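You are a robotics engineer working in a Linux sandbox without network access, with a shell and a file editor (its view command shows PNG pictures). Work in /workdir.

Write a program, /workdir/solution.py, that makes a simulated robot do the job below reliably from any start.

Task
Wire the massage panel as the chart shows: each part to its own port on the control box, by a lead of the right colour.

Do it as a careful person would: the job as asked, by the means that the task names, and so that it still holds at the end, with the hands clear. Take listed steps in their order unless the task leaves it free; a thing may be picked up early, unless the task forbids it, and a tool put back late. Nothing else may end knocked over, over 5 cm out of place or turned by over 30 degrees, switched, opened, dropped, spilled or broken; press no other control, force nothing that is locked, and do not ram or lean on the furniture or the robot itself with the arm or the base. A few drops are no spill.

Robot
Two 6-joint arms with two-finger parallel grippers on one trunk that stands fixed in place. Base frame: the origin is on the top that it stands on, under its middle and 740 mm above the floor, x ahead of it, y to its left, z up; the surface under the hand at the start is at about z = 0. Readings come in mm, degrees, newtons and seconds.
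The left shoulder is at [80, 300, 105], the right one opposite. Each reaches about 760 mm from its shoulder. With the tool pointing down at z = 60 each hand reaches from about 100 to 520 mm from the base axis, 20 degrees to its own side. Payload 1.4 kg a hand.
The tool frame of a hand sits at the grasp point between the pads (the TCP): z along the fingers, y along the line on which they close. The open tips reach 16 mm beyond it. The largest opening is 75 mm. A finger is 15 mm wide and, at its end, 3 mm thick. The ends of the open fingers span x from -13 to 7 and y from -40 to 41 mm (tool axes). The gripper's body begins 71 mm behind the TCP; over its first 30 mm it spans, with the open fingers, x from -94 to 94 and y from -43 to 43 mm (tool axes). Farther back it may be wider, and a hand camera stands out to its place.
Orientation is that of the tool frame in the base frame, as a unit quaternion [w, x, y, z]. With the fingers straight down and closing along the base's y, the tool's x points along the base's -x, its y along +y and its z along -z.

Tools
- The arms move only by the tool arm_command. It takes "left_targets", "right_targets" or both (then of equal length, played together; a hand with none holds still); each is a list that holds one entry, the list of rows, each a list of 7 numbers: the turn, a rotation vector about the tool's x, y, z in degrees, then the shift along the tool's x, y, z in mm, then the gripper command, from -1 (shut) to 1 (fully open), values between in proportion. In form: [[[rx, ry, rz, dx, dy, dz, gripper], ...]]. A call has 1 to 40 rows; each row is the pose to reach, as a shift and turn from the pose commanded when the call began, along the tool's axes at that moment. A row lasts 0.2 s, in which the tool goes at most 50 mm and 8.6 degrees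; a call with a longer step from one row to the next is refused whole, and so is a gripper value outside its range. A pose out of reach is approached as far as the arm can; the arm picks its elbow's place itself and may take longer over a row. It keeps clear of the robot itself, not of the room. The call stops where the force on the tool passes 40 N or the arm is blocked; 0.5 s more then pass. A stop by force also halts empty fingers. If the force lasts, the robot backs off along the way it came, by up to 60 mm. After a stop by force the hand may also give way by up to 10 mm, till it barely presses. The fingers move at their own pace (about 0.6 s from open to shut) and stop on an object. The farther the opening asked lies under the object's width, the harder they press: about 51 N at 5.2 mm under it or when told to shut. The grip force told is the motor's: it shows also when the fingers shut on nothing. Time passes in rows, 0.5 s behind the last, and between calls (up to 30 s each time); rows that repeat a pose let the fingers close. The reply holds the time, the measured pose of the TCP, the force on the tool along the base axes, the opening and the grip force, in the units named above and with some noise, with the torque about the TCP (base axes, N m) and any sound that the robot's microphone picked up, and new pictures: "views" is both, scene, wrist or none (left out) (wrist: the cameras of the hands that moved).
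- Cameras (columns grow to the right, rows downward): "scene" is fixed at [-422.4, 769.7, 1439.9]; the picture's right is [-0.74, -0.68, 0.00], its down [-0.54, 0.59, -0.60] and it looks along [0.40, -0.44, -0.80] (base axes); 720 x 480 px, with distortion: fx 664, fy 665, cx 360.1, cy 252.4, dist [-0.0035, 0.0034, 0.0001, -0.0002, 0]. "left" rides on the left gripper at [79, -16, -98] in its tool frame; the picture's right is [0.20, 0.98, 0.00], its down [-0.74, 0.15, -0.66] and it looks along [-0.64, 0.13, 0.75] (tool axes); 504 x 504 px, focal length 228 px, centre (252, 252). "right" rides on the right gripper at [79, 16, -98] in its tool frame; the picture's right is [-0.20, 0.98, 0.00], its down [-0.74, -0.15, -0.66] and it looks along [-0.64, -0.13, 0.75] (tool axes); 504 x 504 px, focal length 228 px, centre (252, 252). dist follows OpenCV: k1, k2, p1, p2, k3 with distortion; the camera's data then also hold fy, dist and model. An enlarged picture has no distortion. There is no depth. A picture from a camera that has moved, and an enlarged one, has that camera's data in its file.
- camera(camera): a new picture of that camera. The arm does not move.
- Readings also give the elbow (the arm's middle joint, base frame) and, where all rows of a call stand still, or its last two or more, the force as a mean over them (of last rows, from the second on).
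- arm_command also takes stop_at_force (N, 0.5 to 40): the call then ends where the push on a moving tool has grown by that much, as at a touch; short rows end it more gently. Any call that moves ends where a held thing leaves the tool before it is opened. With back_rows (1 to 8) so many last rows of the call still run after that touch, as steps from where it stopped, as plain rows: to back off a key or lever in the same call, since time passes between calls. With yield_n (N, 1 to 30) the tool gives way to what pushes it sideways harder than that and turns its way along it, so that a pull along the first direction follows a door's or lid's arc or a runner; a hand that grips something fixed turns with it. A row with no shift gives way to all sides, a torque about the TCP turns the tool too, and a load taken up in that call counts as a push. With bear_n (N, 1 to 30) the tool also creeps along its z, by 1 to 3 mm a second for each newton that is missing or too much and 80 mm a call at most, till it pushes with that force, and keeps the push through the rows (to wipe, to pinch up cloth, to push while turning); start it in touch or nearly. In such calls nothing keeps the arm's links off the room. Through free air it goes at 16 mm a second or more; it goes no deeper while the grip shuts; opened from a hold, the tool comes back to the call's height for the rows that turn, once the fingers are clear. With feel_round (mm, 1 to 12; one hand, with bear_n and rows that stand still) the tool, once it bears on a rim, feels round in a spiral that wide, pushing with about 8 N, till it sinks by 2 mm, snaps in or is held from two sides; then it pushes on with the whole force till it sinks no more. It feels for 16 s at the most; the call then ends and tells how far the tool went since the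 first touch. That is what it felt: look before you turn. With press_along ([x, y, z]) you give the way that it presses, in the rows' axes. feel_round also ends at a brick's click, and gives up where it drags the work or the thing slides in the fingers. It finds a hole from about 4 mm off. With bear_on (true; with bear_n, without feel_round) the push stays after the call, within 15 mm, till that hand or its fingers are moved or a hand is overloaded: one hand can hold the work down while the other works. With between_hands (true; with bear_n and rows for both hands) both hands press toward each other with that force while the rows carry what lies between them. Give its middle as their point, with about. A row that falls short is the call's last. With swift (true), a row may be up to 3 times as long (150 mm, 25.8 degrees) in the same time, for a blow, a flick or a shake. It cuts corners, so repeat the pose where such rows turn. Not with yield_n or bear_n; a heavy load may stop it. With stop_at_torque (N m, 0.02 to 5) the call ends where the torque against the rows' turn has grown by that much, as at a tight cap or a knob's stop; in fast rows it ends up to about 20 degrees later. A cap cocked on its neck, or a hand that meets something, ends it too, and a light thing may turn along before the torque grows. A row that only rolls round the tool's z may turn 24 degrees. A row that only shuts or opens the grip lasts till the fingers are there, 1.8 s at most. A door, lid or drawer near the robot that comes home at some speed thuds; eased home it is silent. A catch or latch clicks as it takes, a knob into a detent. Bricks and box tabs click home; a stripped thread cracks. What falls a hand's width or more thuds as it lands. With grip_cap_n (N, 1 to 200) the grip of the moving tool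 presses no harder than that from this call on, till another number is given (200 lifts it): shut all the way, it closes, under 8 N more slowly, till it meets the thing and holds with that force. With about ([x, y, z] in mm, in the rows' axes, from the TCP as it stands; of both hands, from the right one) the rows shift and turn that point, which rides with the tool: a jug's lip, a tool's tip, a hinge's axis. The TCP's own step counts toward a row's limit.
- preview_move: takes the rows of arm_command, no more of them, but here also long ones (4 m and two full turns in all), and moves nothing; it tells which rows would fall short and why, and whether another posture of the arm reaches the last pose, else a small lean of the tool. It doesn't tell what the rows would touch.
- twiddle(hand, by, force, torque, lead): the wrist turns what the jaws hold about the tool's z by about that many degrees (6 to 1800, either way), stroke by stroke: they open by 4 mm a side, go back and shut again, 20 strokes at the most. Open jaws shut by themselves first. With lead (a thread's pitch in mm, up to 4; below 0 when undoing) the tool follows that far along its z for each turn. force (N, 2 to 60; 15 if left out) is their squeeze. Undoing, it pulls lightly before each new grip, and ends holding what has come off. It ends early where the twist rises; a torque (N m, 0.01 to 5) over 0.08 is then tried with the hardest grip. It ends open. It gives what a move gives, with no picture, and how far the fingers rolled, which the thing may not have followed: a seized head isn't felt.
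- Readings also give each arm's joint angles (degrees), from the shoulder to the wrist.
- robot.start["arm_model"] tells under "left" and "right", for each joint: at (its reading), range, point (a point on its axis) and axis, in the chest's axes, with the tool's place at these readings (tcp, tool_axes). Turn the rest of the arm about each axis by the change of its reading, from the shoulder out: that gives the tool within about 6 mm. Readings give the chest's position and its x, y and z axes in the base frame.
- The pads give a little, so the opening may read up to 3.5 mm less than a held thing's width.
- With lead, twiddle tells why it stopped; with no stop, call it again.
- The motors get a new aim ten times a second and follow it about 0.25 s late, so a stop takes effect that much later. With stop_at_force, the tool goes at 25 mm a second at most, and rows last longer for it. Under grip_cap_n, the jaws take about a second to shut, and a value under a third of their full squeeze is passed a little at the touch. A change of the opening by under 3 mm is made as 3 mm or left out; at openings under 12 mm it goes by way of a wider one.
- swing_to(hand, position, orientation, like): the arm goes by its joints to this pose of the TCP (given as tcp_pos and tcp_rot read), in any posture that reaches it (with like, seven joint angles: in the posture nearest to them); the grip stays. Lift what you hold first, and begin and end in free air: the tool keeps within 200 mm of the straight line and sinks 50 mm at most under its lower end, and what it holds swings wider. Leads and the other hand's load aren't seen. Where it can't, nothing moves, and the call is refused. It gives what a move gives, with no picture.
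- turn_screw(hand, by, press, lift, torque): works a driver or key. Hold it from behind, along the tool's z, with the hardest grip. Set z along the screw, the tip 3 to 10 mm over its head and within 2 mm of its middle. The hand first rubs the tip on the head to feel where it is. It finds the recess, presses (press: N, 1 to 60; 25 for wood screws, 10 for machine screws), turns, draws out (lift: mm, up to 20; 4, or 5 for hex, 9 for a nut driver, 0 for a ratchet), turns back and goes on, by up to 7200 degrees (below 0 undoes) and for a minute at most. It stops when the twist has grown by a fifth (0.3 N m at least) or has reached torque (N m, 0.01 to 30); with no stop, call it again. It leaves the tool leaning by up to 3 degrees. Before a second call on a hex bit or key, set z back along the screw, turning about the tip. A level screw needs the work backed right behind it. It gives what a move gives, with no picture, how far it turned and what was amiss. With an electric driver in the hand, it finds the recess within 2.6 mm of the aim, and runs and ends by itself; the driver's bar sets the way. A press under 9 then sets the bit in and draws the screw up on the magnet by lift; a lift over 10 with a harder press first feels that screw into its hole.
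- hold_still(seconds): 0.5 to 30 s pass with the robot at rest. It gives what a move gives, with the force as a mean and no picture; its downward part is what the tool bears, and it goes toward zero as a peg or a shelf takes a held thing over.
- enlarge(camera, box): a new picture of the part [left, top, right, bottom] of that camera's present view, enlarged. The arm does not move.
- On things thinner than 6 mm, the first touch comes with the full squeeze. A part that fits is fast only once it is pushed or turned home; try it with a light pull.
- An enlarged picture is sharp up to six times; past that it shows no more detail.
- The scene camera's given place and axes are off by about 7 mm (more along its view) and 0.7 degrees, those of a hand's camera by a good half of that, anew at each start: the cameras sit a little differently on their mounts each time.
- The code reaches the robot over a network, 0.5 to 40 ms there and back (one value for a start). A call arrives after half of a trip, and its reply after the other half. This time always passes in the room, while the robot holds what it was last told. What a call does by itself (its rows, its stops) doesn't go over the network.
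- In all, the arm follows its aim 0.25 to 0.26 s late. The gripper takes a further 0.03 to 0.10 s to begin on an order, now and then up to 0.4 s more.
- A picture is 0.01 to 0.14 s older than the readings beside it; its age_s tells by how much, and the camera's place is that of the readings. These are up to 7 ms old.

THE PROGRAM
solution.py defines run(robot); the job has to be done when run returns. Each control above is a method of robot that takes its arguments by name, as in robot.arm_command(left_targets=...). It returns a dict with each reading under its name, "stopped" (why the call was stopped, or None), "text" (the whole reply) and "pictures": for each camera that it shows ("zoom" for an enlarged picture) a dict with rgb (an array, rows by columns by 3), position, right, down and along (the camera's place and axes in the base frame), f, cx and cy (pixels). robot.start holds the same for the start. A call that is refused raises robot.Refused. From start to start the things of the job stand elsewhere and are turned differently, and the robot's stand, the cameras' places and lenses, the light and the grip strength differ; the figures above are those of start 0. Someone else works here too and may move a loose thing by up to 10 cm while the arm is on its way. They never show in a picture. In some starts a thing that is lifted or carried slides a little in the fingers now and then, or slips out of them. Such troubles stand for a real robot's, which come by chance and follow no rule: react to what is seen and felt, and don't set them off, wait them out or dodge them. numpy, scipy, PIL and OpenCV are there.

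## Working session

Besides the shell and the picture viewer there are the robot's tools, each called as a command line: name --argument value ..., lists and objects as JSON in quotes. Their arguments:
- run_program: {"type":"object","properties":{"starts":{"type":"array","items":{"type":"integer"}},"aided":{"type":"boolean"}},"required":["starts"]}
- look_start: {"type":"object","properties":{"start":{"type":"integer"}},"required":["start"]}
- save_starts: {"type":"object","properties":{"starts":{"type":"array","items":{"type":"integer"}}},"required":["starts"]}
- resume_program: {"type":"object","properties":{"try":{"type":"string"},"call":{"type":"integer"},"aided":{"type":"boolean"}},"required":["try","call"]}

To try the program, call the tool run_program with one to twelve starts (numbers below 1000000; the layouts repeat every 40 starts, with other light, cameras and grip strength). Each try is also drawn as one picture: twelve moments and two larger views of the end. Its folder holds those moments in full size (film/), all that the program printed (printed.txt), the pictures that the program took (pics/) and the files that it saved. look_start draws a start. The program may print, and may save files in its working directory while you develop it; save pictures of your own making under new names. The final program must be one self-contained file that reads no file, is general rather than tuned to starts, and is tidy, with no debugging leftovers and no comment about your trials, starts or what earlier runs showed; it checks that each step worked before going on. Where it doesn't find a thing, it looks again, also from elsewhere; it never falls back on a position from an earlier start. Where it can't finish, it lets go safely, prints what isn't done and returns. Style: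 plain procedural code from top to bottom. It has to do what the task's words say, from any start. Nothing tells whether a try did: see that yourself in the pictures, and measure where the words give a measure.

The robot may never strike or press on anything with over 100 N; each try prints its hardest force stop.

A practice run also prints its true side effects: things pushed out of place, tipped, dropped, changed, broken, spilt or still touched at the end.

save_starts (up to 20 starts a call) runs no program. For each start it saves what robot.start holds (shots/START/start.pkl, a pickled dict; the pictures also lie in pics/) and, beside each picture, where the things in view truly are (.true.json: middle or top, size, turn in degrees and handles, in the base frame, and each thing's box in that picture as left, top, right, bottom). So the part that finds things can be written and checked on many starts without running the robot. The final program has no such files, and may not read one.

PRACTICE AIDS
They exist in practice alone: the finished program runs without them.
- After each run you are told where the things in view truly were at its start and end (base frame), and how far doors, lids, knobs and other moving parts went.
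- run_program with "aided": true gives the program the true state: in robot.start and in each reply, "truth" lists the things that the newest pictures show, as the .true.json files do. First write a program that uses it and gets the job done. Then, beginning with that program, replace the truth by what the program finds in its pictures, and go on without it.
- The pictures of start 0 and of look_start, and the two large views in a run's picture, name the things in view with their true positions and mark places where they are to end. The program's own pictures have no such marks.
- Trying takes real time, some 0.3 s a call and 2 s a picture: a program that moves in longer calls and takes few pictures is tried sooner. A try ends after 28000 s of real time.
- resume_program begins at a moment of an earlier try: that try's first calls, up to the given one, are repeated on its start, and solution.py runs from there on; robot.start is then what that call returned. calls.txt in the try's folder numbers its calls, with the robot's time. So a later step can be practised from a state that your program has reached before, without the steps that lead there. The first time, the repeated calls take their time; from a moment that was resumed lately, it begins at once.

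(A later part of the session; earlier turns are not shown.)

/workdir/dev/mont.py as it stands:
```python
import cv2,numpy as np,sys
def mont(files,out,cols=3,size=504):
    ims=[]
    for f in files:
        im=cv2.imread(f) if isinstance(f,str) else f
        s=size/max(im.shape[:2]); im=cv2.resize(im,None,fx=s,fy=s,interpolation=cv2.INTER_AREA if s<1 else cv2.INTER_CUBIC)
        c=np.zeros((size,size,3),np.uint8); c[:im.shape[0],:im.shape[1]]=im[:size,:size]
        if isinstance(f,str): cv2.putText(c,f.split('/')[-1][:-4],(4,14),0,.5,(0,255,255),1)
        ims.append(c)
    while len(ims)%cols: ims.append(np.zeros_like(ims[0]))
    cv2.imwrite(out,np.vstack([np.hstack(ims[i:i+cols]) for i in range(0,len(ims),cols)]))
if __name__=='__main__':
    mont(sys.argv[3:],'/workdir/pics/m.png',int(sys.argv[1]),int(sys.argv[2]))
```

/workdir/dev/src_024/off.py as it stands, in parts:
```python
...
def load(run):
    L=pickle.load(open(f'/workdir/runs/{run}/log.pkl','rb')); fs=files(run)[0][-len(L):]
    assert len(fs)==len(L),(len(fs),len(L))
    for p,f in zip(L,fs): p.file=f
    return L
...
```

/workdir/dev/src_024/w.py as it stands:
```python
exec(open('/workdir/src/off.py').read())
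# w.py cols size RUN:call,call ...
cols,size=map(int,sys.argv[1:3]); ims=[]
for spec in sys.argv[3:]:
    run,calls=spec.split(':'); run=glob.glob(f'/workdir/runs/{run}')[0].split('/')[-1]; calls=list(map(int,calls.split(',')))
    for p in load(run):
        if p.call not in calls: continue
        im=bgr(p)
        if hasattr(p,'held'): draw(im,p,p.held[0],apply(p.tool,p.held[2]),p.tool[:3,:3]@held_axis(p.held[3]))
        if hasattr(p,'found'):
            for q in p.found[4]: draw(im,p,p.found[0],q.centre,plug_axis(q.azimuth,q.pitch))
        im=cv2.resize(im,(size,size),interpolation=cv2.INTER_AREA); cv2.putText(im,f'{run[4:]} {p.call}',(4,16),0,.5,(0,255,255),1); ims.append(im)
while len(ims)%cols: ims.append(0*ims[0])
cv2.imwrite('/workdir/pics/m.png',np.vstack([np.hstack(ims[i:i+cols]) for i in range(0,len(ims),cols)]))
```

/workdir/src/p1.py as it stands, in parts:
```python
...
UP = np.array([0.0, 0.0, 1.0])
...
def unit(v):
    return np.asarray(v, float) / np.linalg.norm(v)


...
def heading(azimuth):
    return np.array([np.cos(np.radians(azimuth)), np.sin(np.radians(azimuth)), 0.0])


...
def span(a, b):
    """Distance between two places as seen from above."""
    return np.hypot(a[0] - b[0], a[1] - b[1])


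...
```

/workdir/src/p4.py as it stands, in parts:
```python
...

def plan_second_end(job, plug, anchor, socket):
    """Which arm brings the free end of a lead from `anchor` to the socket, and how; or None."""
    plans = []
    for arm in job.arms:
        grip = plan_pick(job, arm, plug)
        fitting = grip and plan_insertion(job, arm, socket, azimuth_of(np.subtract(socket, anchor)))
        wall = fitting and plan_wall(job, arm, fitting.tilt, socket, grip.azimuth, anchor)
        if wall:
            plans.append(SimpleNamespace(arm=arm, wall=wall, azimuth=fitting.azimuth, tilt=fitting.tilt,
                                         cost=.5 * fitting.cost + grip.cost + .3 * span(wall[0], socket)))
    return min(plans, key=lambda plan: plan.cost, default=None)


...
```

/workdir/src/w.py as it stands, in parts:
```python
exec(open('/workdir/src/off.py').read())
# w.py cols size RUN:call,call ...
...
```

View /workdir/pics/m.png

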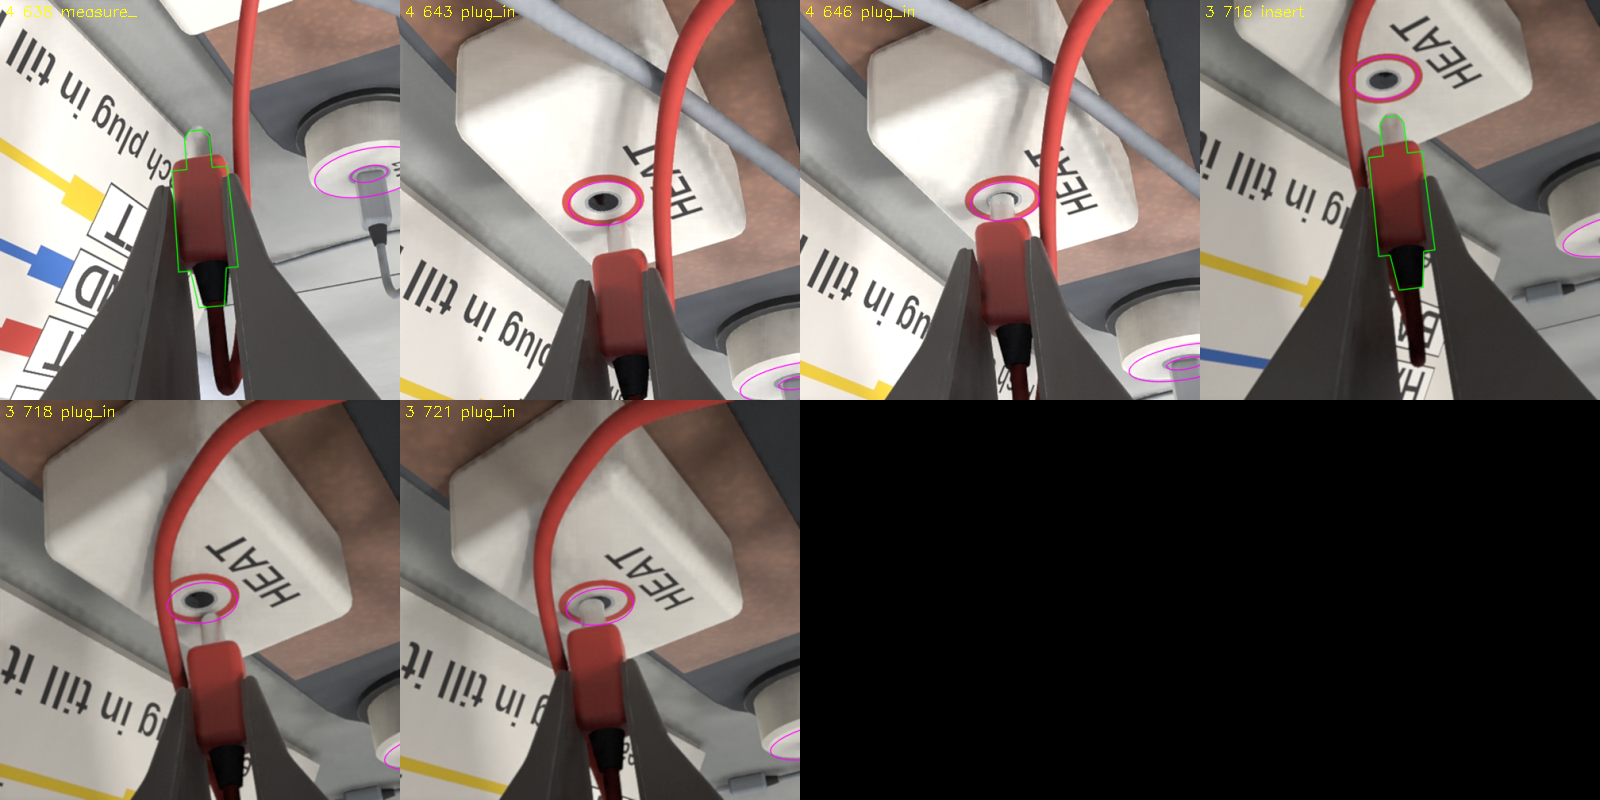

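```bash
cd /workdir/src; cat > pp.py <<'E'
exec(open('/workdir/src/off.py').read())
# pp.py RUN...: second-end sights against the truth
for run in sys.argv[1:]:
    L=load(run); C=L[-1].error[6:9]*[1,1,0]
    for p in L:
        if hasattr(p,'found') and p.tag=='pick' and p.by=='second_end':
            q=p.found[4][0]; e=p.found[1]; T=sorted(p.truth,key=lambda t:span(t['centre']+C,q.centre))[:1]
            side=unit(np.cross(UP,heading(q.azimuth))); d=e.eye-e.centre
            t=T[0] if T and span(T[0]['centre']+C,q.centre)<25 else None
            print(run[4:],p.call,q.colour,'off-plane %3.0f'%np.degrees(np.arctan2(d@side,d[2])),'first p%3.0f f%.2f'%(e.pitch,e.fit),'then p%3.0f r%s z%.0f f%.2f'%(q.pitch,getattr(q,'roll',''),q.centre[2],q.fit),'true',t and ('z%d'%t['centre'][2],90-t.get('tilt',90) if 'tilt' in t else None))
E
python3 pp.py 027_start4 027_start6 026_start1 026_start3 026_start19; python3 w.py 4 400 027_start6:304-318,333-337
```

```text
start4 101 yellow off-plane -18 first p 20 f0.96 then p 17 r0 z9 f0.98 true None
start4 202 blue off-plane  24 first p 30 f1.04 then p 15 r0 z9 f1.04 true None
start4 302 grey off-plane  21 first p -0 f0.81 then p -0 r0 z4 f0.88 true ('z6', 0)
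start4 404 grey off-plane -22 first p -5 f0.90 then p -1 r0 z16 f0.92 true ('z18', 0)
start4 507 grey off-plane  24 first p -2 f0.83 then p  1 r0 z5 f0.91 true ('z8', 10)
start4 609 red off-plane -23 first p 43 f0.98 then p  3 r0 z6 f0.89 true ('z8', 9)
start4 611 red off-plane -23 first p 43 f0.98 then p  2 r0 z6 f0.98 true ('z8', 9)
start4 710 grey off-plane -17 first p -2 f0.87 then p  1 r45 z8 f0.79 true ('z10', 6)
start6 101 yellow off-plane -26 first p 17 f1.12 then p -0 r0 z16 f1.08 true None
start6 207 blue off-plane  26 first p  0 f1.07 then p  2 r0 z7 f1.09 true None
start6 306 grey off-plane  21 first p 37 f0.85 then p 24 r0 z10 f0.86 true ('z9', 17)
start6 334 grey off-plane  26 first p  3 f0.82 then p -1 r0 z5 f0.91 true ('z6', 0)
start6 435 grey off-plane -25 first p 17 f0.82 then p  0 r45 z7 f0.82 true ('z10', 8)
start6 552 grey off-plane  25 first p 31 f0.81 then p 12 r0 z7 f0.88 true ('z8', 10)
start6 647 red off-plane -11 first p  2 f1.04 then p  1 r0 z6 f1.04 true ('z8', 10)
start6 697 red off-plane  -5 first p 53 f0.92 then p 40 r0 z15 f0.96 true ('z9', 12)
start6 716 red off-plane  -7 first p 16 f0.94 then p  5 r0 z7 f1.01 true ('z10', 17)
start1 102 yellow off-plane -19 first p -0 f0.92 then p  1 r z7 f0.99 true None
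start1 227 blue off-plane  16 first p  0 f1.09 then p  1 r z6 f1.09 true None
start1 317 grey off-plane  16 first p  0 f0.85 then p 10 r z7 f0.86 true ('z9', 15)
start1 331 grey off-plane  17 first p  0 f0.81 then p  0 r z5 f0.88 true ('z6', 0)
start1 601 grey off-plane -30 first p 17 f0.91 then p 23 r z20 f0.93 true ('z23', 27)
start3 98 yellow off-plane -25 first p 28 f1.04 then p 26 r z21 f1.11 true None
start3 219 blue off-plane  27 first p  0 f1.07 then p  6 r z7 f1.10 true None
start3 310 grey off-plane  19 first p  1 f0.94 then p  2 r z6 f0.96 true ('z8', 7)
start3 434 grey off-plane -19 first p 38 f0.84 then p 34 r z14 f0.69 true ('z10', 7)
start3 502 grey off-plane  -3 first p 45 f0.82 then p 32 r z14 f0.77 true ('z15', 17)
start3 597 grey off-plane  24 first p 39 f0.82 then p 15 r z8 f0.84 true ('z9', 10)
start3 690 red off-plane -16 first p -1 f1.08 then p  0 r z6 f1.07 true ('z8', 10)
start3 904 grey off-plane -17 first p -2 f0.84 then p -3 r z7 f0.69 true ('z9', 3)
start19 80 yellow off-plane  -1 first p -1 f1.04 then p -0 r z16 f1.14 true None
start19 201 blue off-plane  26 first p  2 f1.05 then p  3 r z7 f1.08 true None
start19 285 grey off-plane  27 first p 32 f0.86 then p 16 r z8 f0.85 true ('z9', 17)
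start19 404 grey off-plane  -7 first p  1 f0.97 then p  1 r z6 f0.87 true ('z8', 11)
start19 493 grey off-plane  24 first p  1 f0.86 then p  3 r z6 f0.89 true ('z8', 12)
start19 578 red off-plane -14 first p 19 f0.98 then p  2 r z6 f1.00 true ('z8', 8)
```

View /workdir/pics/m.png

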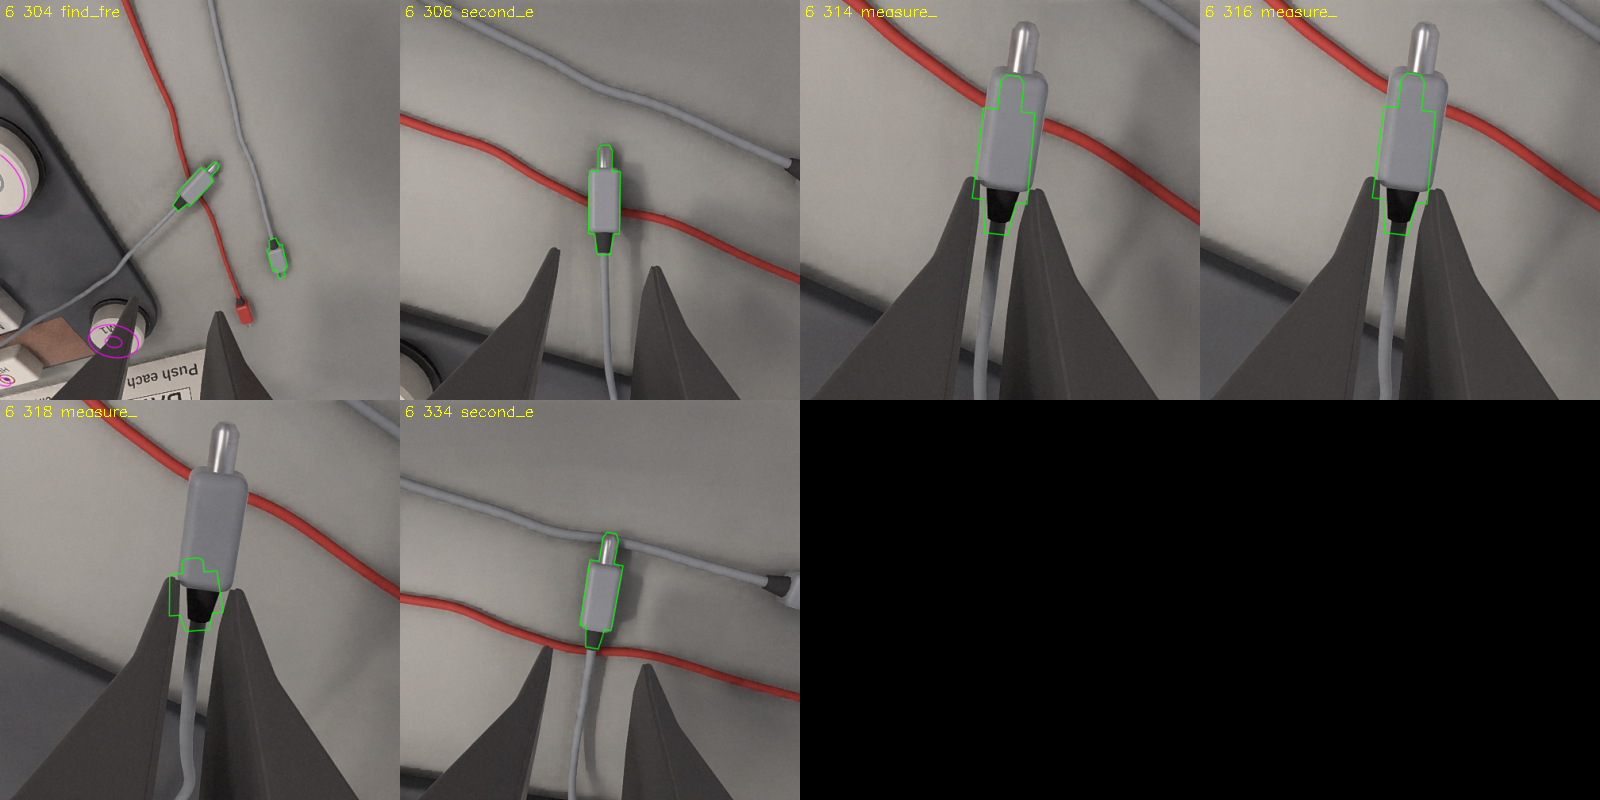

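```bash
cd /workdir/src; ls -la; wc -l p*.py; cat mk; cat final.py
```

```text
total 172
drwxr-xr-x 2 agent agent  4096 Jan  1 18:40 .
drwxr-xr-x 9 agent agent  4096 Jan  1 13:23 ..
-rw-r--r-- 1 agent agent   729 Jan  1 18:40 c.py
-rw-r--r-- 1 agent agent  4358 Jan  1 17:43 dbg.py
-rw-r--r-- 1 agent agent   383 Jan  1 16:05 final.py
-rw-r--r-- 1 agent agent  1212 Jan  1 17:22 hf.py
-rw-r--r-- 1 agent agent  1589 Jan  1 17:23 hf2.py
-rw-r--r-- 1 agent agent  2346 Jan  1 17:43 lay.py
-rwxr-xr-x 1 agent agent   375 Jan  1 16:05 mk
-rw-r--r-- 1 agent agent  1053 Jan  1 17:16 mot.py
-rwxr-xr-x 1 agent agent   289 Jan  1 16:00 n.sh
-rw-r--r-- 1 agent agent  1487 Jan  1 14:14 off.py
-rw-r--r-- 1 agent agent 13488 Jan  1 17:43 p1.py
-rw-r--r-- 1 agent agent 14253 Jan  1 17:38 p2.py
-rw-r--r-- 1 agent agent 14876 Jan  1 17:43 p3.py
-rw-r--r-- 1 agent agent 27108 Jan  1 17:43 p4.py
-rw-r--r-- 1 agent agent   526 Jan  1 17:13 pan.py
-rw-r--r-- 1 agent agent   752 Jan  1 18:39 piv.py
-rw-r--r-- 1 agent agent   966 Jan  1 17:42 pk.py
-rw-r--r-- 1 agent agent   623 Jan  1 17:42 pk2.py
-rw-r--r-- 1 agent agent   877 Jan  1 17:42 pk3.py
-rw-r--r-- 1 agent agent   797 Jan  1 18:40 pp.py
-rw-r--r-- 1 agent agent  1083 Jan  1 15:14 t.py
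-rw-r--r-- 1 agent agent  1238 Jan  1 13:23 v.py
-rw-r--r-- 1 agent agent  1275 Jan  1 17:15 w.py
-rw-r--r-- 1 agent agent  1189 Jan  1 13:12 x1.py
-rw-r--r-- 1 agent agent   947 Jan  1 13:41 x2.py
  358 p1.py
  296 p2.py
  280 p3.py
  574 p4.py
    8 pan.py
   14 piv.py
   13 pk.py
   14 pk2.py
   10 pk3.py
   10 pp.py
 1577 total
#!/bin/bash
# mk [peek 0/1] [run call]
cd /workdir/src; cat p1.py p2.py p3.py p4.py dbg.py > ../solution.py
echo "PEEKING=${1:-0}" >> ../solution.py
if [ -n "$2" ]; then echo "RESUME=('$2',$3)"; else echo "RESUME=None"; fi >> ../solution.py
echo "LIMIT=${LIMIT:-4}" >> ../solution.py
python3 -m py_compile ../solution.py
echo "UNPLUG='${UNPLUG:-}'.split()" >> ../solution.py
import re
s=''.join(open(f'/workdir/src/p{i}.py').read() for i in (1,2,3,4))
s='\n'.join(l for l in s.split('\n') if not re.match(r'\s*(note\(|peek\(|checkpoint\(|if FORCE\()',l))
s=re.sub(r'\n+# -----','\n\n\n# -----',s).rstrip()+'\n'
open('/workdir/solution.py','w').write(s); compile(s,'solution.py','exec'); print(len(s.split('\n')),'lines; longest',max(map(len,s.split('\n'))))
```

```bash
cd /workdir/src; cat p1.py
```

```text
"""Wire the massage panel: each part to its own port on the control box.

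Lengths are in mm and angles in degrees. Once the panel has been found, places are given in
its frame: the origin on the table under its middle, x away from the robot, z up. The panel
stands loose; if it shifts, the frame goes with it, and `job.room` tells where the table then is.
"""
import re
from types import SimpleNamespace

import cv2
import numpy as np
from scipy.optimize import least_squares
from scipy.spatial.transform import Rotation

# The panel and its chart: lead colour, port on the box, socket on the part.
WIRING = {
    "BATT": ("yellow", (-25, 36), (-101, -40)),
    "HAND": ("blue", (-25, 0), (-101, 40)),
    "M1": ("grey", (11, 48), (80, 145)),
    "M2": ("grey", (11, 16), (80, -145)),
    "M3": ("grey", (11, -16), (-80, 145)),
    "HEAT": ("red", (-25, -36), (95, 0)),
    "M4": ("grey", (11, -48), (-80, -145)),
}
# The side of the panel (left 1, right -1) on which the search for a lead begins.
USUAL_SIDE = {"red": 1, "blue": -1}
PANEL_TOP, SOCKET_TOP, MOTOR_RADIUS = 10.0, 36.0, 23.0
SOCKETS = np.array([(*xy, SOCKET_TOP) for _, *ends in WIRING.values() for xy in ends])
MOTORS = [np.array([x, y, SOCKET_TOP]) for x in (-80, 80) for y in (-145, 145)]
# Rounded blocks as seen from above: middle, half length and width without the rounding, radius, top.
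BLOCKS = [((-6, 0), (86, 143), 40, PANEL_TOP), ((-8, 0), (44, 66), 0, SOCKET_TOP),
          *((middle, (20, 30), 0, SOCKET_TOP) for middle in ((89, 0), (-105, 40), (-105, -40))),
          *((motor[:2], (0, 0), MOTOR_RADIUS, SOCKET_TOP) for motor in MOTORS)]
CHART_FOOT, CHART_HALF_WIDTH = 150.0, 225.0

# The arms: link lengths, joint ranges, and the hand's shape in tool axes.
UPPER_ARM, FOREARM, ELBOW_BEND, WRIST_LINK = 264.0, 252.3, 13.77, 74.0
WRIST_TO_TCP = np.array([44.0, 0.0, 166.4])
JOINT_LOW = np.array([-145, -88, 25, -88, -88, -118])
JOINT_HIGH = np.array([145, 118, 175, 88, 88, 118])
PAD = np.array([-2.5, 0.0, 10.5])
HAND_SHAPE = np.array([(x, side * y, z) for side in (-1, 1) for x, y, z in (
    (7, 20, -10), (-26, 20, -4), (-45, 25, -25), (-70, 30, -38), (-97, 35, -48), (7, 35, -50),
    (-94, 43, -71), (-30, 43, -71), (30, 43, -71), (86, 28, -97), (99, 28, -113),
    (86, 0, -97), (-97, 0, -60), (-85, 35, -190), (10, 35, -190))])
# Likely size of an arm's errors: joint zeros, place of its base, turn and shift of its camera.
ERROR_SPREAD = np.array([2, .4, .6, 3, 3, 3, 15, 15, 6, .4, .4, .4, 4, 4, 4])
# Heights of the pads: over the seated plugs, over the wired leads, with a whole lead hanging,
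# and with that lead over the wired ones.
LOW_HEIGHT, SAFE_HEIGHT, CARRY_HEIGHT, CROSSING_HEIGHT = 108.0, 210.0, 300.0, 400.0
OPEN_GAP, NARROW_GAP = 28.0, 19.0
UP = np.array([0.0, 0.0, 1.0])


# ---------------------------------------------------------------- geometry

def unit(v):
    return np.asarray(v, float) / np.linalg.norm(v)


def wrap(angle):
    return (angle + 180) % 360 - 180


def heading(azimuth):
    return np.array([np.cos(np.radians(azimuth)), np.sin(np.radians(azimuth)), 0.0])


def azimuth_of(v):
    return np.degrees(np.arctan2(v[1], v[0]))


def span(a, b):
    """Distance between two places as seen from above."""
    return np.hypot(a[0] - b[0], a[1] - b[1])


def at_height(point, z):
    return np.array([point[0], point[1], z], float)


def turn(axis, angle):
    """Rotation about the x (0), y (1) or z (2) axis."""
    i, j = (axis + 1) % 3, (axis + 2) % 3
    R = np.eye(3)
    R[i, i] = R[j, j] = np.cos(np.radians(angle))
    R[j, i] = np.sin(np.radians(angle))
    R[i, j] = -R[j, i]
    return R


def from_rotvec(v):
    return cv2.Rodrigues(np.radians(np.asarray(v, float)))[0]


def to_rotvec(R):
    return Rotation.from_matrix(R).as_rotvec(degrees=True)


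def pose(R, p):
    T = np.eye(4)
    T[:3, :3], T[:3, 3] = R, p
    return T


def invert(T):
    return pose(T[:3, :3].T, -T[:3, :3].T @ T[:3, 3])


def apply(T, points):
    return np.asarray(points, float) @ T[:3, :3].T + T[:3, 3]


def hand_pose(point, azimuth, tilt, held=PAD):
    """Tool pose that has the tool's point `held` at `point`.

    The fingers point down, the camera stands toward `azimuth`, and `tilt` lowers the camera.
    """
    R = turn(2, azimuth) @ turn(1, tilt) @ turn(0, 180)
    return pose(R, np.asarray(point, float) - R @ held)


def ground(points, border=0.0):
    """Height of the panel and its parts under the points, each part widened by `border`."""
    height = np.zeros(points.shape[:-1])
    for middle, half, radius, top in BLOCKS:
        outside = np.linalg.norm((abs(points[..., :2] - middle) - half).clip(0), axis=-1)
        height = np.where(outside <= radius + border, top, height)
    return height


def to_chart(job, points):
    """How far the points lie before or beside the chart, which leans back from its foot."""
    x, y, z = apply(invert(job.room), points).T
    return np.maximum(CHART_FOOT + .15 * z - x, abs(y) - CHART_HALF_WIDTH)


def clearance(job, T):
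    """Room between the hand, fingertips apart, and the panel, the seated plugs and the chart."""
    points = apply(T, HAND_SHAPE)
    height = ground(points, 6)
    for socket in job.seated:
        over_plug = np.linalg.norm(points[:, :2] - socket, axis=1) < 18
        height[over_plug & (HAND_SHAPE[:, 2] < -20)] = SOCKET_TOP + 28
    return min((points[:, 2] - height).min(), to_chart(job, points).min())


# ---------------------------------------------------------------- kinematics

def forward(q, side):
    swivel = turn(2, q[0])
    last = swivel @ turn(1, q[1] + q[2] + q[3])
    wrist = ([60, 300 * side, 105] + 20 * swivel[:, 0]
             + UPPER_ARM * swivel @ turn(1, q[1])[:, 2]
             + FOREARM * swivel @ turn(1, q[1] + q[2] - ELBOW_BEND)[:, 2]
             + WRIST_LINK * last[:, 2])
    R = last @ turn(0, -q[4]) @ turn(2, q[5])
    return pose(R, wrist + R @ WRIST_TO_TCP)


def inverse(T, side):
    """Joint angles for a tool pose; out of reach, the elbow comes out beyond its range."""
    wrist = T[:3, 3] - T[:3, :3] @ WRIST_TO_TCP - [60, 300 * side, 105]
    swivel = azimuth_of(wrist)
    R = turn(2, -swivel) @ T[:3, :3]
    pitch = np.degrees(np.arctan2(R[0, 2], R[2, 2])) % 360
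    yaw = np.degrees(np.arcsin(np.clip(R[1, 2], -1, 1)))
    roll = azimuth_of((turn(0, yaw) @ turn(1, -pitch) @ R)[:, 0])
    out = np.hypot(*wrist[:2]) - 20 - WRIST_LINK * np.sin(np.radians(pitch))
    up = wrist[2] - WRIST_LINK * np.cos(np.radians(pitch))
    cosine = (out ** 2 + up ** 2 - UPPER_ARM ** 2 - FOREARM ** 2) / (2 * UPPER_ARM * FOREARM)
    bend = np.arccos(np.clip(cosine, -1, 1))
    shoulder = np.degrees(np.arctan2(out, up) - np.arctan2(
        FOREARM * np.sin(bend), UPPER_ARM + FOREARM * np.cos(bend)))
    elbow = np.degrees(bend) + ELBOW_BEND
    return np.array([swivel, shoulder, elbow, pitch - shoulder - elbow, yaw, roll])


def read_joints(reply, name, side):
    a = reply[name + "_joint angles"]
    return np.array([-side * a[0], a[1], a[3], a[4], side * (a[5] - 90), -side * a[6]])


def true_pose(arm, joints, error):
    """Where the tool really is at these joint readings."""
    T = forward(joints + error[:6], arm.side)
    T[:3, 3] += error[6:9]
    return T


def joints_for(arm, T):
    """The joint readings at which the tool really is at T."""
    return inverse(pose(T[:3, :3], T[:3, 3] - arm.error[6:9]), arm.side) - arm.error[:6]


def reach(arm, T):
    """How many degrees the tightest joint has to spare at T."""
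    q = joints_for(arm, T)
    return min((q - JOINT_LOW).min(), (JOINT_HIGH - q).min())


def base_of(arm):
    return np.array([60, 300 * arm.side, 0]) + arm.error[6:9]


def faces_panel(arm):
    """True if the arm stands right in front of the panel, with no room to pass between them."""
    return abs(base_of(arm)[1]) < 200


def tool_now(arm):
    return true_pose(arm, read_joints(arm.reply, arm.name, arm.side), arm.error)


def eased_pose(arm, point, azimuth, tilt):
    """Like hand_pose, but leaned outward and turned back as far as the wrist needs."""
    outward = unit((point - base_of(arm)) * [1, 1, 0])
    lean = 0.0
    for _ in range(60):
        R = from_rotvec(lean * np.cross(outward, UP)) @ hand_pose(point, azimuth, tilt)[:3, :3]
        T = pose(R, point - R @ PAD)
        q = joints_for(arm, T)
        if q[3] > JOINT_HIGH[3] - 1 or q[2] < JOINT_LOW[2] + 3:
            lean += 1.5
        elif abs(q[5]) > JOINT_HIGH[5] - 1:
            azimuth -= 1.5 * np.sign(wrap(azimuth - azimuth_of(-outward)))
        else:
            break
    return T


# ---------------------------------------------------------------- moving

def new_arm(robot, name):
    side = 1 if name == "left" else -1
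    tool = forward(read_joints(robot.start, name, side), side)
    lens = robot.start["pictures"][name]
    return SimpleNamespace(robot=robot, name=name, side=side, reply=robot.start, aim=tool, grip=1.0,
                           lens=lens, mount=invert(tool) @ camera_pose(lens), error=np.zeros(15),
                           usual=np.zeros(15), views=[], fingertips=[], table=None, held=None,
                           clicked=False)


def reading(arm, what):
    return arm.reply[arm.name + "_" + what]


def forget_aim(arm):
    """Go on from where the tool has got to, instead of from where it was sent."""
    arm.aim = forward(read_joints(arm.reply, arm.name, arm.side), arm.side)


def send_rows(arm, rows, **options):
    rows = [[float(v) for v in row] + [arm.grip] for row in rows]
    arm.reply = arm.robot.arm_command(**{arm.name + "_targets": [rows]}, **options)
    arm.clicked |= bool(re.search(r"heard:.*snap", arm.reply["text"]))


def move(arm, *poses, step=30.0, **options):
    """Take the tool through the poses, by at most `step` a row, or as near to each as it gets."""
    start, path = arm.aim, []
    for index, T in enumerate(poses):
        goal = forward(joints_for(arm, T).clip(JOINT_LOW, JOINT_HIGH), arm.side)
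        change = invert(start) @ goal
        spin, shift = to_rotvec(change[:3, :3]), change[:3, 3]
        count = int(max(np.linalg.norm(shift) / step, np.linalg.norm(spin) / 8)) + 1
        path += [(index, start @ pose(from_rotvec(spin * k / count), shift * k / count))
                 for k in range(1, count + 1)]
        start = goal
    for first in range(0, len(path), 20):
        changes = [invert(arm.aim) @ T for _, T in path[first:first + 20]]
        send_rows(arm, [[*to_rotvec(D[:3, :3]), *D[:3, 3]] for D in changes], **options)
        arm.aim = arm.aim @ changes[-1]
        if arm.reply["stopped"]:
            forget_aim(arm)
            raise RuntimeError(arm.reply["stopped"])
        short_row = re.search(r"out of reach\D*(\d+)", arm.reply["text"])
        if short_row:
            forget_aim(arm)
            missed = path[first + int(short_row[1]) - 1][0]
            return move(arm, *poses[missed + 1:], step=step, **options)


def settle(arm, T, tolerance=1.0, step=15.0):
    """Bring the tool to T where little holds it back, making up for the give of the joints."""
    for _ in range(3):
        forget_aim(arm)
        move(arm, T, step=step)
        if np.linalg.norm(tool_now(arm)[:3, 3] - T[:3, 3]) < tolerance:
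            break


def set_gap(arm, gap):
    arm.grip = 2 * gap / 75 - 1
    send_rows(arm, [[0] * 6] * 2, grip_cap_n=200)


def squeeze(arm, force=200):
    arm.grip = -1.0
    send_rows(arm, [[0] * 6] * 3, grip_cap_n=force)


def stance(arm):
    """Where the pads are now, with the hand's azimuth and tilt."""
    T = tool_now(arm)
    azimuth = azimuth_of(np.cross(UP, T[:3, 1]))
    return apply(T, PAD), azimuth, -np.degrees(np.arcsin(T[2, 0]))


def twist(arm, point, azimuth):
    """How far the hand is turned from the middle of the wrist's range."""
    return wrap(azimuth - azimuth_of(base_of(arm) - point))


def between(arm, start, goal, share):
    """A stance on the way from one to another, turning the way that the wrist allows."""
    point = start[0] + share * (goal[0] - start[0])
    turned = (1 - share) * twist(arm, *start[:2]) + share * twist(arm, *goal[:2])
    return point, azimuth_of(base_of(arm) - point) + turned, start[2] + share * (goal[2] - start[2])


def glide(arm, *stances, step=35.0):
    """Move through (point, azimuth, tilt) stances in straight lines."""
    forget_aim(arm)
    here, poses = stance(arm), []
    for goal in stances:
        turned = max(abs(twist(arm, *goal[:2]) - twist(arm, *here[:2])), abs(goal[2] - here[2]))
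        count = int(max(np.linalg.norm(goal[0] - here[0]) / (.9 * step), turned / 6)) + 1
        poses += [eased_pose(arm, *between(arm, here, goal, k / count)) for k in range(1, count + 1)]
        here = goal
    move(arm, *poses, step=step)


def rise(arm, height, step):
    point, azimuth, tilt = stance(arm)
    glide(arm, (point + height * UP, azimuth, tilt), step=step)


def travel(arm, goal, height=SAFE_HEIGHT, step=35.0):
    """Go up, across and down to a stance."""
    glide(arm, *[(at_height(point, max(point[2], height)), azimuth, tilt)
                 for point, azimuth, tilt in (stance(arm), goal)], goal, step=step)


def park(arm):
    outward = 30 * arm.side + arm.error[0]
    point = base_of(arm) + 270 * heading(outward) + 230 * UP
    if np.linalg.norm(stance(arm)[0] - point) > 30:
        travel(arm, (point, 180 + outward, 15))


def take_turn(job, arm):
    """Get the other arm out of the way."""
    if job.busy is not arm:
        park(job.busy)
        job.busy = arm
```

```bash
cd /workdir/src; cat p2.py
```

```text
# ---------------------------------------------------------------- pictures

def camera_pose(data):
    u, _, v = np.linalg.svd(np.stack([data["right"], data["down"], data["along"]], axis=1))
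    return pose(u @ v, data["position"])


def true_mount(arm, error):
    return pose(from_rotvec(error[9:12]) @ arm.mount[:3, :3], arm.mount[:3, 3] + error[12:15])


def take_picture(arm, around=None, zoom=1.0):
    """A picture of the hand's camera, enlarged around a point if one is given."""
    if around is None:
        data = arm.robot.camera(camera=arm.name)["pictures"][arm.name]
    else:
        size = arm.lens["rgb"].shape[0]
        x, y, z = apply(invert(tool_now(arm) @ true_mount(arm, arm.error)), around)
        middle = np.array([arm.lens["cx"], arm.lens["cy"]]) + arm.lens["f"] * np.array([x, y]) / z
        width = int(size / zoom)
        left, top = (int(v) for v in np.clip(middle - width / 2, 0, size - width))
        box = [left, top, left + width, top + width]
        data = arm.robot.enlarge(camera=arm.name, box=box)["pictures"]["zoom"]
    joints = inverse(camera_pose(data) @ invert(arm.mount), arm.side)
    tool = true_pose(arm, joints, arm.error)
    return SimpleNamespace(rgb=np.asarray(data["rgb"], np.float32), f=data["f"], joints=joints,
                           centre=np.array([data["cx"], data["cy"]]) - .5, tool=tool,
                           camera=tool @ true_mount(arm, arm.error))


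def project(picture, points, camera=None):
    p = apply(invert(picture.camera if camera is None else camera), points)
    return picture.centre + picture.f * p[..., :2] / np.maximum(p[..., 2:], 1e-3)


def on_level(picture, pixels, z):
    """The places at height z that the pixels show."""
    xy = (np.asarray(pixels, float) - picture.centre) / picture.f
    rays = np.concatenate([xy, np.ones_like(xy[..., :1])], axis=-1) @ picture.camera[:3, :3].T
    eye = picture.camera[:3, 3]
    return eye + rays * (z - eye[2]) / np.minimum(rays[..., 2:], -1e-3)


def sample(picture, image, points):
    pixels = project(picture, points).astype(np.float32).clip(-9, 9999)
    return cv2.remap(image, pixels, None, cv2.INTER_LINEAR, borderMode=cv2.BORDER_REPLICATE)


def top_view(picture, corner, size, grain):
    """The picture as seen from above on the level of `corner`; rows run along x."""
    x, y = np.mgrid[0:size[0]:grain, 0:size[1]:grain]
    pixels = project(picture, np.stack([x, y, 0 * x], axis=-1) + corner).astype(np.float32)
    return cv2.remap(picture.rgb, pixels.clip(-9, 9999), None, cv2.INTER_CUBIC)


def features(picture, blur):
    """Per pixel, the log of the brightness, of red over blue, and of green over the other two."""
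    smooth = cv2.GaussianBlur(picture.rgb, (0, 0), blur)
    red, green, blue = np.log(smooth + 8).transpose(2, 0, 1)
    return np.dstack([np.log(smooth.max(axis=2) + 8), red - blue, green - (red + blue) / 2])


def climb(score, start, spread, rounds=12, tries=250):
    """The best parameters near `start`, by sampling ever closer around the best ones."""
    noise = np.random.default_rng(0).standard_normal((rounds, tries, len(start)))
    middle, shape = np.array(start, float), np.diag(np.array(spread, float))
    for draws in noise:
        guesses = middle + draws @ shape.T
        best = guesses[np.argsort(-score(guesses))[:tries // 8]]
        away = best - middle
        shape = np.linalg.cholesky(.8 * away.T @ away / len(best) + .2 * shape @ shape.T)
        middle = best.mean(axis=0)
    return middle, score(middle[None])[0]


def stance_for(place, azimuth, tilt, held):
    """The stance that has the tool's point `held` at `place`."""
    return apply(hand_pose(place, azimuth, tilt, held), PAD), azimuth, tilt


def viewing(arm, target, distance, azimuth, tilt, past=(40, 0, 25)):
    """The stance in which the camera sees the target beyond the tool's point `past`."""
    eye = arm.mount[:3, 3]
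    return stance_for(target, azimuth, tilt, eye + distance * unit(past - eye))


# ---------------------------------------------------------------- panel and calibration

def find_holes(picture, middle, size):
    """Places of the empty sockets around `middle`: dark holes in a ring on white."""
    grain, half = .5, 21
    corner = at_height(np.asarray(middle[:2]) - np.asarray(size) / 2, SOCKET_TOP)
    view = top_view(picture, corner, size, grain)
    offsets = np.mgrid[-half:half + 1, -half:half + 1]
    out = np.hypot(*offsets) * grain
    pattern = (1 - (out < 2.6) - .5 * (abs(out - 7.5) < 1)).astype(np.float32)
    match = cv2.matchTemplate(view.min(axis=2), cv2.GaussianBlur(pattern, (0, 0), 1.5),
                              cv2.TM_CCOEFF_NORMED)
    bright, holes = view.max(axis=2), []
    for peak in np.argwhere((match == cv2.dilate(match, np.ones((15, 15)))) & (match > .6)):
        centre = peak + float(half)
        for _ in range(4):
            patch = cv2.getRectSubPix(bright, out.shape, (centre[1], centre[0]))
            white = np.median(patch[abs(out - 5.1) < .6])
            weight = np.clip(.8 * white - patch, 0, None) * (out < 4.6)
            centre += (offsets * weight).sum(axis=(1, 2)) / (weight.sum() + 1e-6)
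        if patch[half, half] < .75 * white and np.percentile(patch[abs(out - 4.8) < .4], 8) > .7 * white:
            holes.append(corner + [*(centre * grain), 0])
    return np.array(holes).reshape(-1, 3)


def find_ring(picture, socket):
    """Where the picture shows a socket, by the ring around it, which may be partly hidden."""
    image = np.log(cv2.GaussianBlur(picture.rgb.min(axis=2), (0, 0), 1.5) + 8)
    spokes = np.array([heading(azimuth) for azimuth in range(0, 360, 6)])
    centre = socket
    for width, grain in ((9, .4), (.6, .1)):
        centres = centre + np.pad(np.mgrid[-width:width:grain, -width:width:grain].reshape(2, -1).T,
                                  ((0, 0), (0, 1)))
        inner, first, second, outer = (sample(picture, image, centres[:, None] + radius * spokes)
                                       for radius in (6.25, 7.1, 8.3, 9.15))
        edges = np.minimum(inner - first, outer - second).clip(0)
        scores = (edges / (edges + .2)).mean(axis=1)
        centre = centres[scores.argmax()]
    note('   ring',centre-socket,scores.max())
    return centre if scores.max() > .15 else socket


def white_rims():
    """Points around the panel's white blocks and their outward normals, as complex numbers."""
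    rims = []
    for middle, half, radius, _ in BLOCKS[1:]:
        for way in np.exp(1j * np.radians(np.arange(5, 360, 10))):
            if radius:
                rims.append((complex(*middle) + radius * way, way))
            else:
                across, along = abs(way.real), abs(way.imag)
                normal = np.sign(way.real) if across > along else 1j * np.sign(way.imag)
                rims.append((complex(*middle) + complex(half[0] * way.real, half[1] * way.imag)
                             / max(across, along), normal))
    return np.array(rims).T


def find_panel_shift(picture):
    """How far the panel has been shifted and turned, by the outlines of its white blocks, and the fit."""
    rims, normals = white_rims()
    eye = complex(*picture.camera[:2, 3])

    def score(x, image, slack):
        turned = np.exp(1j * np.radians(x[:, 2:]))
        points, outward = x[:, :1] + 1j * x[:, 1:2] + turned * rims, turned * normals
        z = np.where(((eye - points) / outward).real > 0, PANEL_TOP + 2, SOCKET_TOP)
        inner, outer = (sample(picture, image, np.stack([p.real, p.imag, z], axis=-1))
                        for p in (points - slack * outward, points + slack * outward))
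        return np.tanh(2 * (inner - outer)).mean(axis=1)

    coarse, fine = (np.log(cv2.GaussianBlur(picture.rgb.min(axis=2), (0, 0), blur) + 8) for blur in (2.5, .7))
    guesses = np.mgrid[-112:113:8., -112:113:8., -42:43:6.].reshape(3, -1).T
    best = guesses[score(guesses, coarse, 8).argmax()]
    best, _ = climb(lambda x: score(x, coarse, 4), best, [5, 5, 3], 8)
    return climb(lambda x: score(x, fine, 1.5), best, [2, 2, 1], 8)


def camera_from_sockets(picture, holes):
    """The camera's pose in the panel's frame and the number of sockets that agree on it."""
    if len(holes) < 5:
        return None, 0
    seen, known = holes[:, 0] + 1j * holes[:, 1], SOCKETS[:, 0] + 1j * SOCKETS[:, 1]
    a, b, c, d = np.indices((len(seen), len(seen), len(known), len(known))).reshape(4, -1)
    with np.errstate(all="ignore"):
        scale = (seen[a] - seen[b]) / (known[c] - known[d])
    fits = (a < b) & (abs(scale - 1) < .25) & (abs(known[c] - known[d]) > 50)
    placed = seen[a[fits], None] + scale[fits, None] * (known - known[c[fits], None])
    misses = abs(placed[:, :, None] - seen)
    pixels, best = project(picture, holes), (None, 0)
    for guess in np.argsort(-np.exp(-(misses.min(axis=2) / 5) ** 2).sum(axis=1))[:4]:
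        used, partner = misses[guess].min(axis=1) < 6, misses[guess].argmin(axis=1)
        start = picture.camera[:3, 3] + (SOCKETS - holes[partner])[used].mean(axis=0)
        x = np.zeros(6)

        def camera(x):
            return pose(from_rotvec(x[:3]) @ picture.camera[:3, :3], start + x[3:])

        def residual(x):
            off = project(picture, SOCKETS[used], camera(x)) - pixels[partner[used]]
            return np.r_[off.ravel() / .2, x[:3] / 3, x[3:] / 15]

        for limit in (6, 3, 1):
            if used.sum() >= 4:
                x = least_squares(residual, x, loss="soft_l1").x
                off = np.linalg.norm(project(picture, SOCKETS, camera(x))[:, None] - pixels, axis=2)
                used, partner = off.min(axis=1) < limit, off.argmin(axis=1)
        if used.sum() > best[1]:
            best = camera(x), used.sum()
    return best


def fit_errors(arm):
    """Fit the arm's errors to all its views of the panel and of its own fingertips."""
    def residual(error):
        parts, mount = [(error - arm.usual) / ERROR_SPREAD], true_mount(arm, error)
        for joints, camera in arm.views:
            off = invert(camera) @ true_pose(arm, joints, error) @ mount
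            parts += [(apply(off, 170 * UP) - 170 * UP) / .6, to_rotvec(off[:3, :3]) / .25]
        for point, ray in arm.fingertips:
            p = apply(invert(mount), point)
            parts.append((p[:2] - ray * p[2]) / .15)
        return np.concatenate(parts)

    arm.error = least_squares(residual, arm.error, loss="soft_l1", x_scale=ERROR_SPREAD).x


def learn_from_panel(arm):
    picture = take_picture(arm)
    camera, count = camera_from_sockets(picture, find_holes(picture, (0, 0), (320, 420)))
    if count >= 7:
        arm.views.append((picture.joints, camera))
        fit_errors(arm)


def learn_from_fingertips(arm):
    """Find the fingertips in the picture, each opening serving as the other's background."""
    shots, found, offsets = [], [], []
    for gap in (50, 20):
        set_gap(arm, gap)
        picture = take_picture(arm, apply(tool_now(arm), PAD), 3)
        shots.append((reading(arm, "finger_gap"), picture,
                      cv2.GaussianBlur(picture.rgb.max(axis=2), (0, 0), 1)))
    for (gap, picture, image), (_, _, behind) in zip(shots, shots[::-1]):
        for side in (-1, 1):
            tip = np.array([4.3, side * (gap / 2 + 1.6), 16])
            expected, below = project(picture, apply(picture.tool, [tip, tip - 10 * UP]))
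            near = np.hypot(*(np.indices(image.shape)[::-1] - expected[:, None, None])) < 50
            changed = near & (image < .8 * behind)
            if changed.sum() < 150:
                return False
            finger = changed & (image < .5 * (behind + np.median(image[changed])))
            finger = cv2.morphologyEx(finger.astype(np.uint8), cv2.MORPH_OPEN, np.ones((3, 3)))
            _, labels, stats, _ = cv2.connectedComponentsWithStats(finger)
            if len(stats) < 2:
                return False
            pixels = np.argwhere(labels == 1 + stats[1:, 4].argmax())[:, ::-1]
            along = unit(expected - below)
            depth = pixels @ along
            end = pixels[depth > depth.max() - 4].mean(axis=0)
            end += along * (depth.max() - end @ along)
            found.append((tip, (end - picture.centre) / picture.f))
            offsets.append(end - expected)
    if np.ptp(offsets, axis=0).max() > 14:
        return False
    arm.fingertips = found
    arm.table = np.median(features(picture, 2)[:len(image) // 2], axis=(0, 1))
    fit_errors(arm)
    return True


def find_panel(job):
    """Look over the table for the pattern of sockets, and make the panel's frame the world's."""
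    for arm, x, y in ((arm, x, y) for x in (390, 300) for y in (80, 380) for arm in job.arms):
        take_turn(job, arm)
        target = np.array([x, y * arm.side, SOCKET_TOP])
        azimuth = azimuth_of(base_of(arm) - target)
        travel(arm, viewing(arm, target, 270, azimuth, 15))
        picture = take_picture(arm)
        camera, count = camera_from_sockets(picture, find_holes(picture, target, (500, 600)))
        if count >= 8:
            shift = -apply(picture.camera @ invert(camera), SOCKET_TOP * UP)[:2]
            for each in job.arms:
                each.usual[6:8] = each.error[6:8] = shift
            arm.views.append((picture.joints, camera))
            fit_errors(arm)
            return True
    return False


def calibrate(job, arm):
    """Learn an arm's errors by looking at the panel from several sides."""
    base = base_of(arm)
    if span(base, (0, 0)) > 600:
        return False
    take_turn(job, arm)
    target = 30 * unit(base) + SOCKET_TOP * UP
    for swing, tilt, distance in ((0, 10, 240), (-55, 30, 230), (-100, 10, 210), (-50, -5, 190),
                                  (10, 30, 220), (55, 0, 200), (100, 20, 220)):
        azimuth = azimuth_of(base) + swing
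        travel(arm, viewing(arm, target, distance, azimuth, tilt), 130)
        learn_from_panel(arm)
    for x, y in ((-150, 290), (-60, 290), (-210, 60), (-210, 200), (0, 330)):
        table = np.array([x, y * np.sign(base[1]), 0])
        azimuth = azimuth_of(base - table)
        travel(arm, viewing(arm, table, 260, azimuth, -10, PAD), 130)
        if learn_from_fingertips(arm):
            return len(arm.views) >= 3
    return False
```

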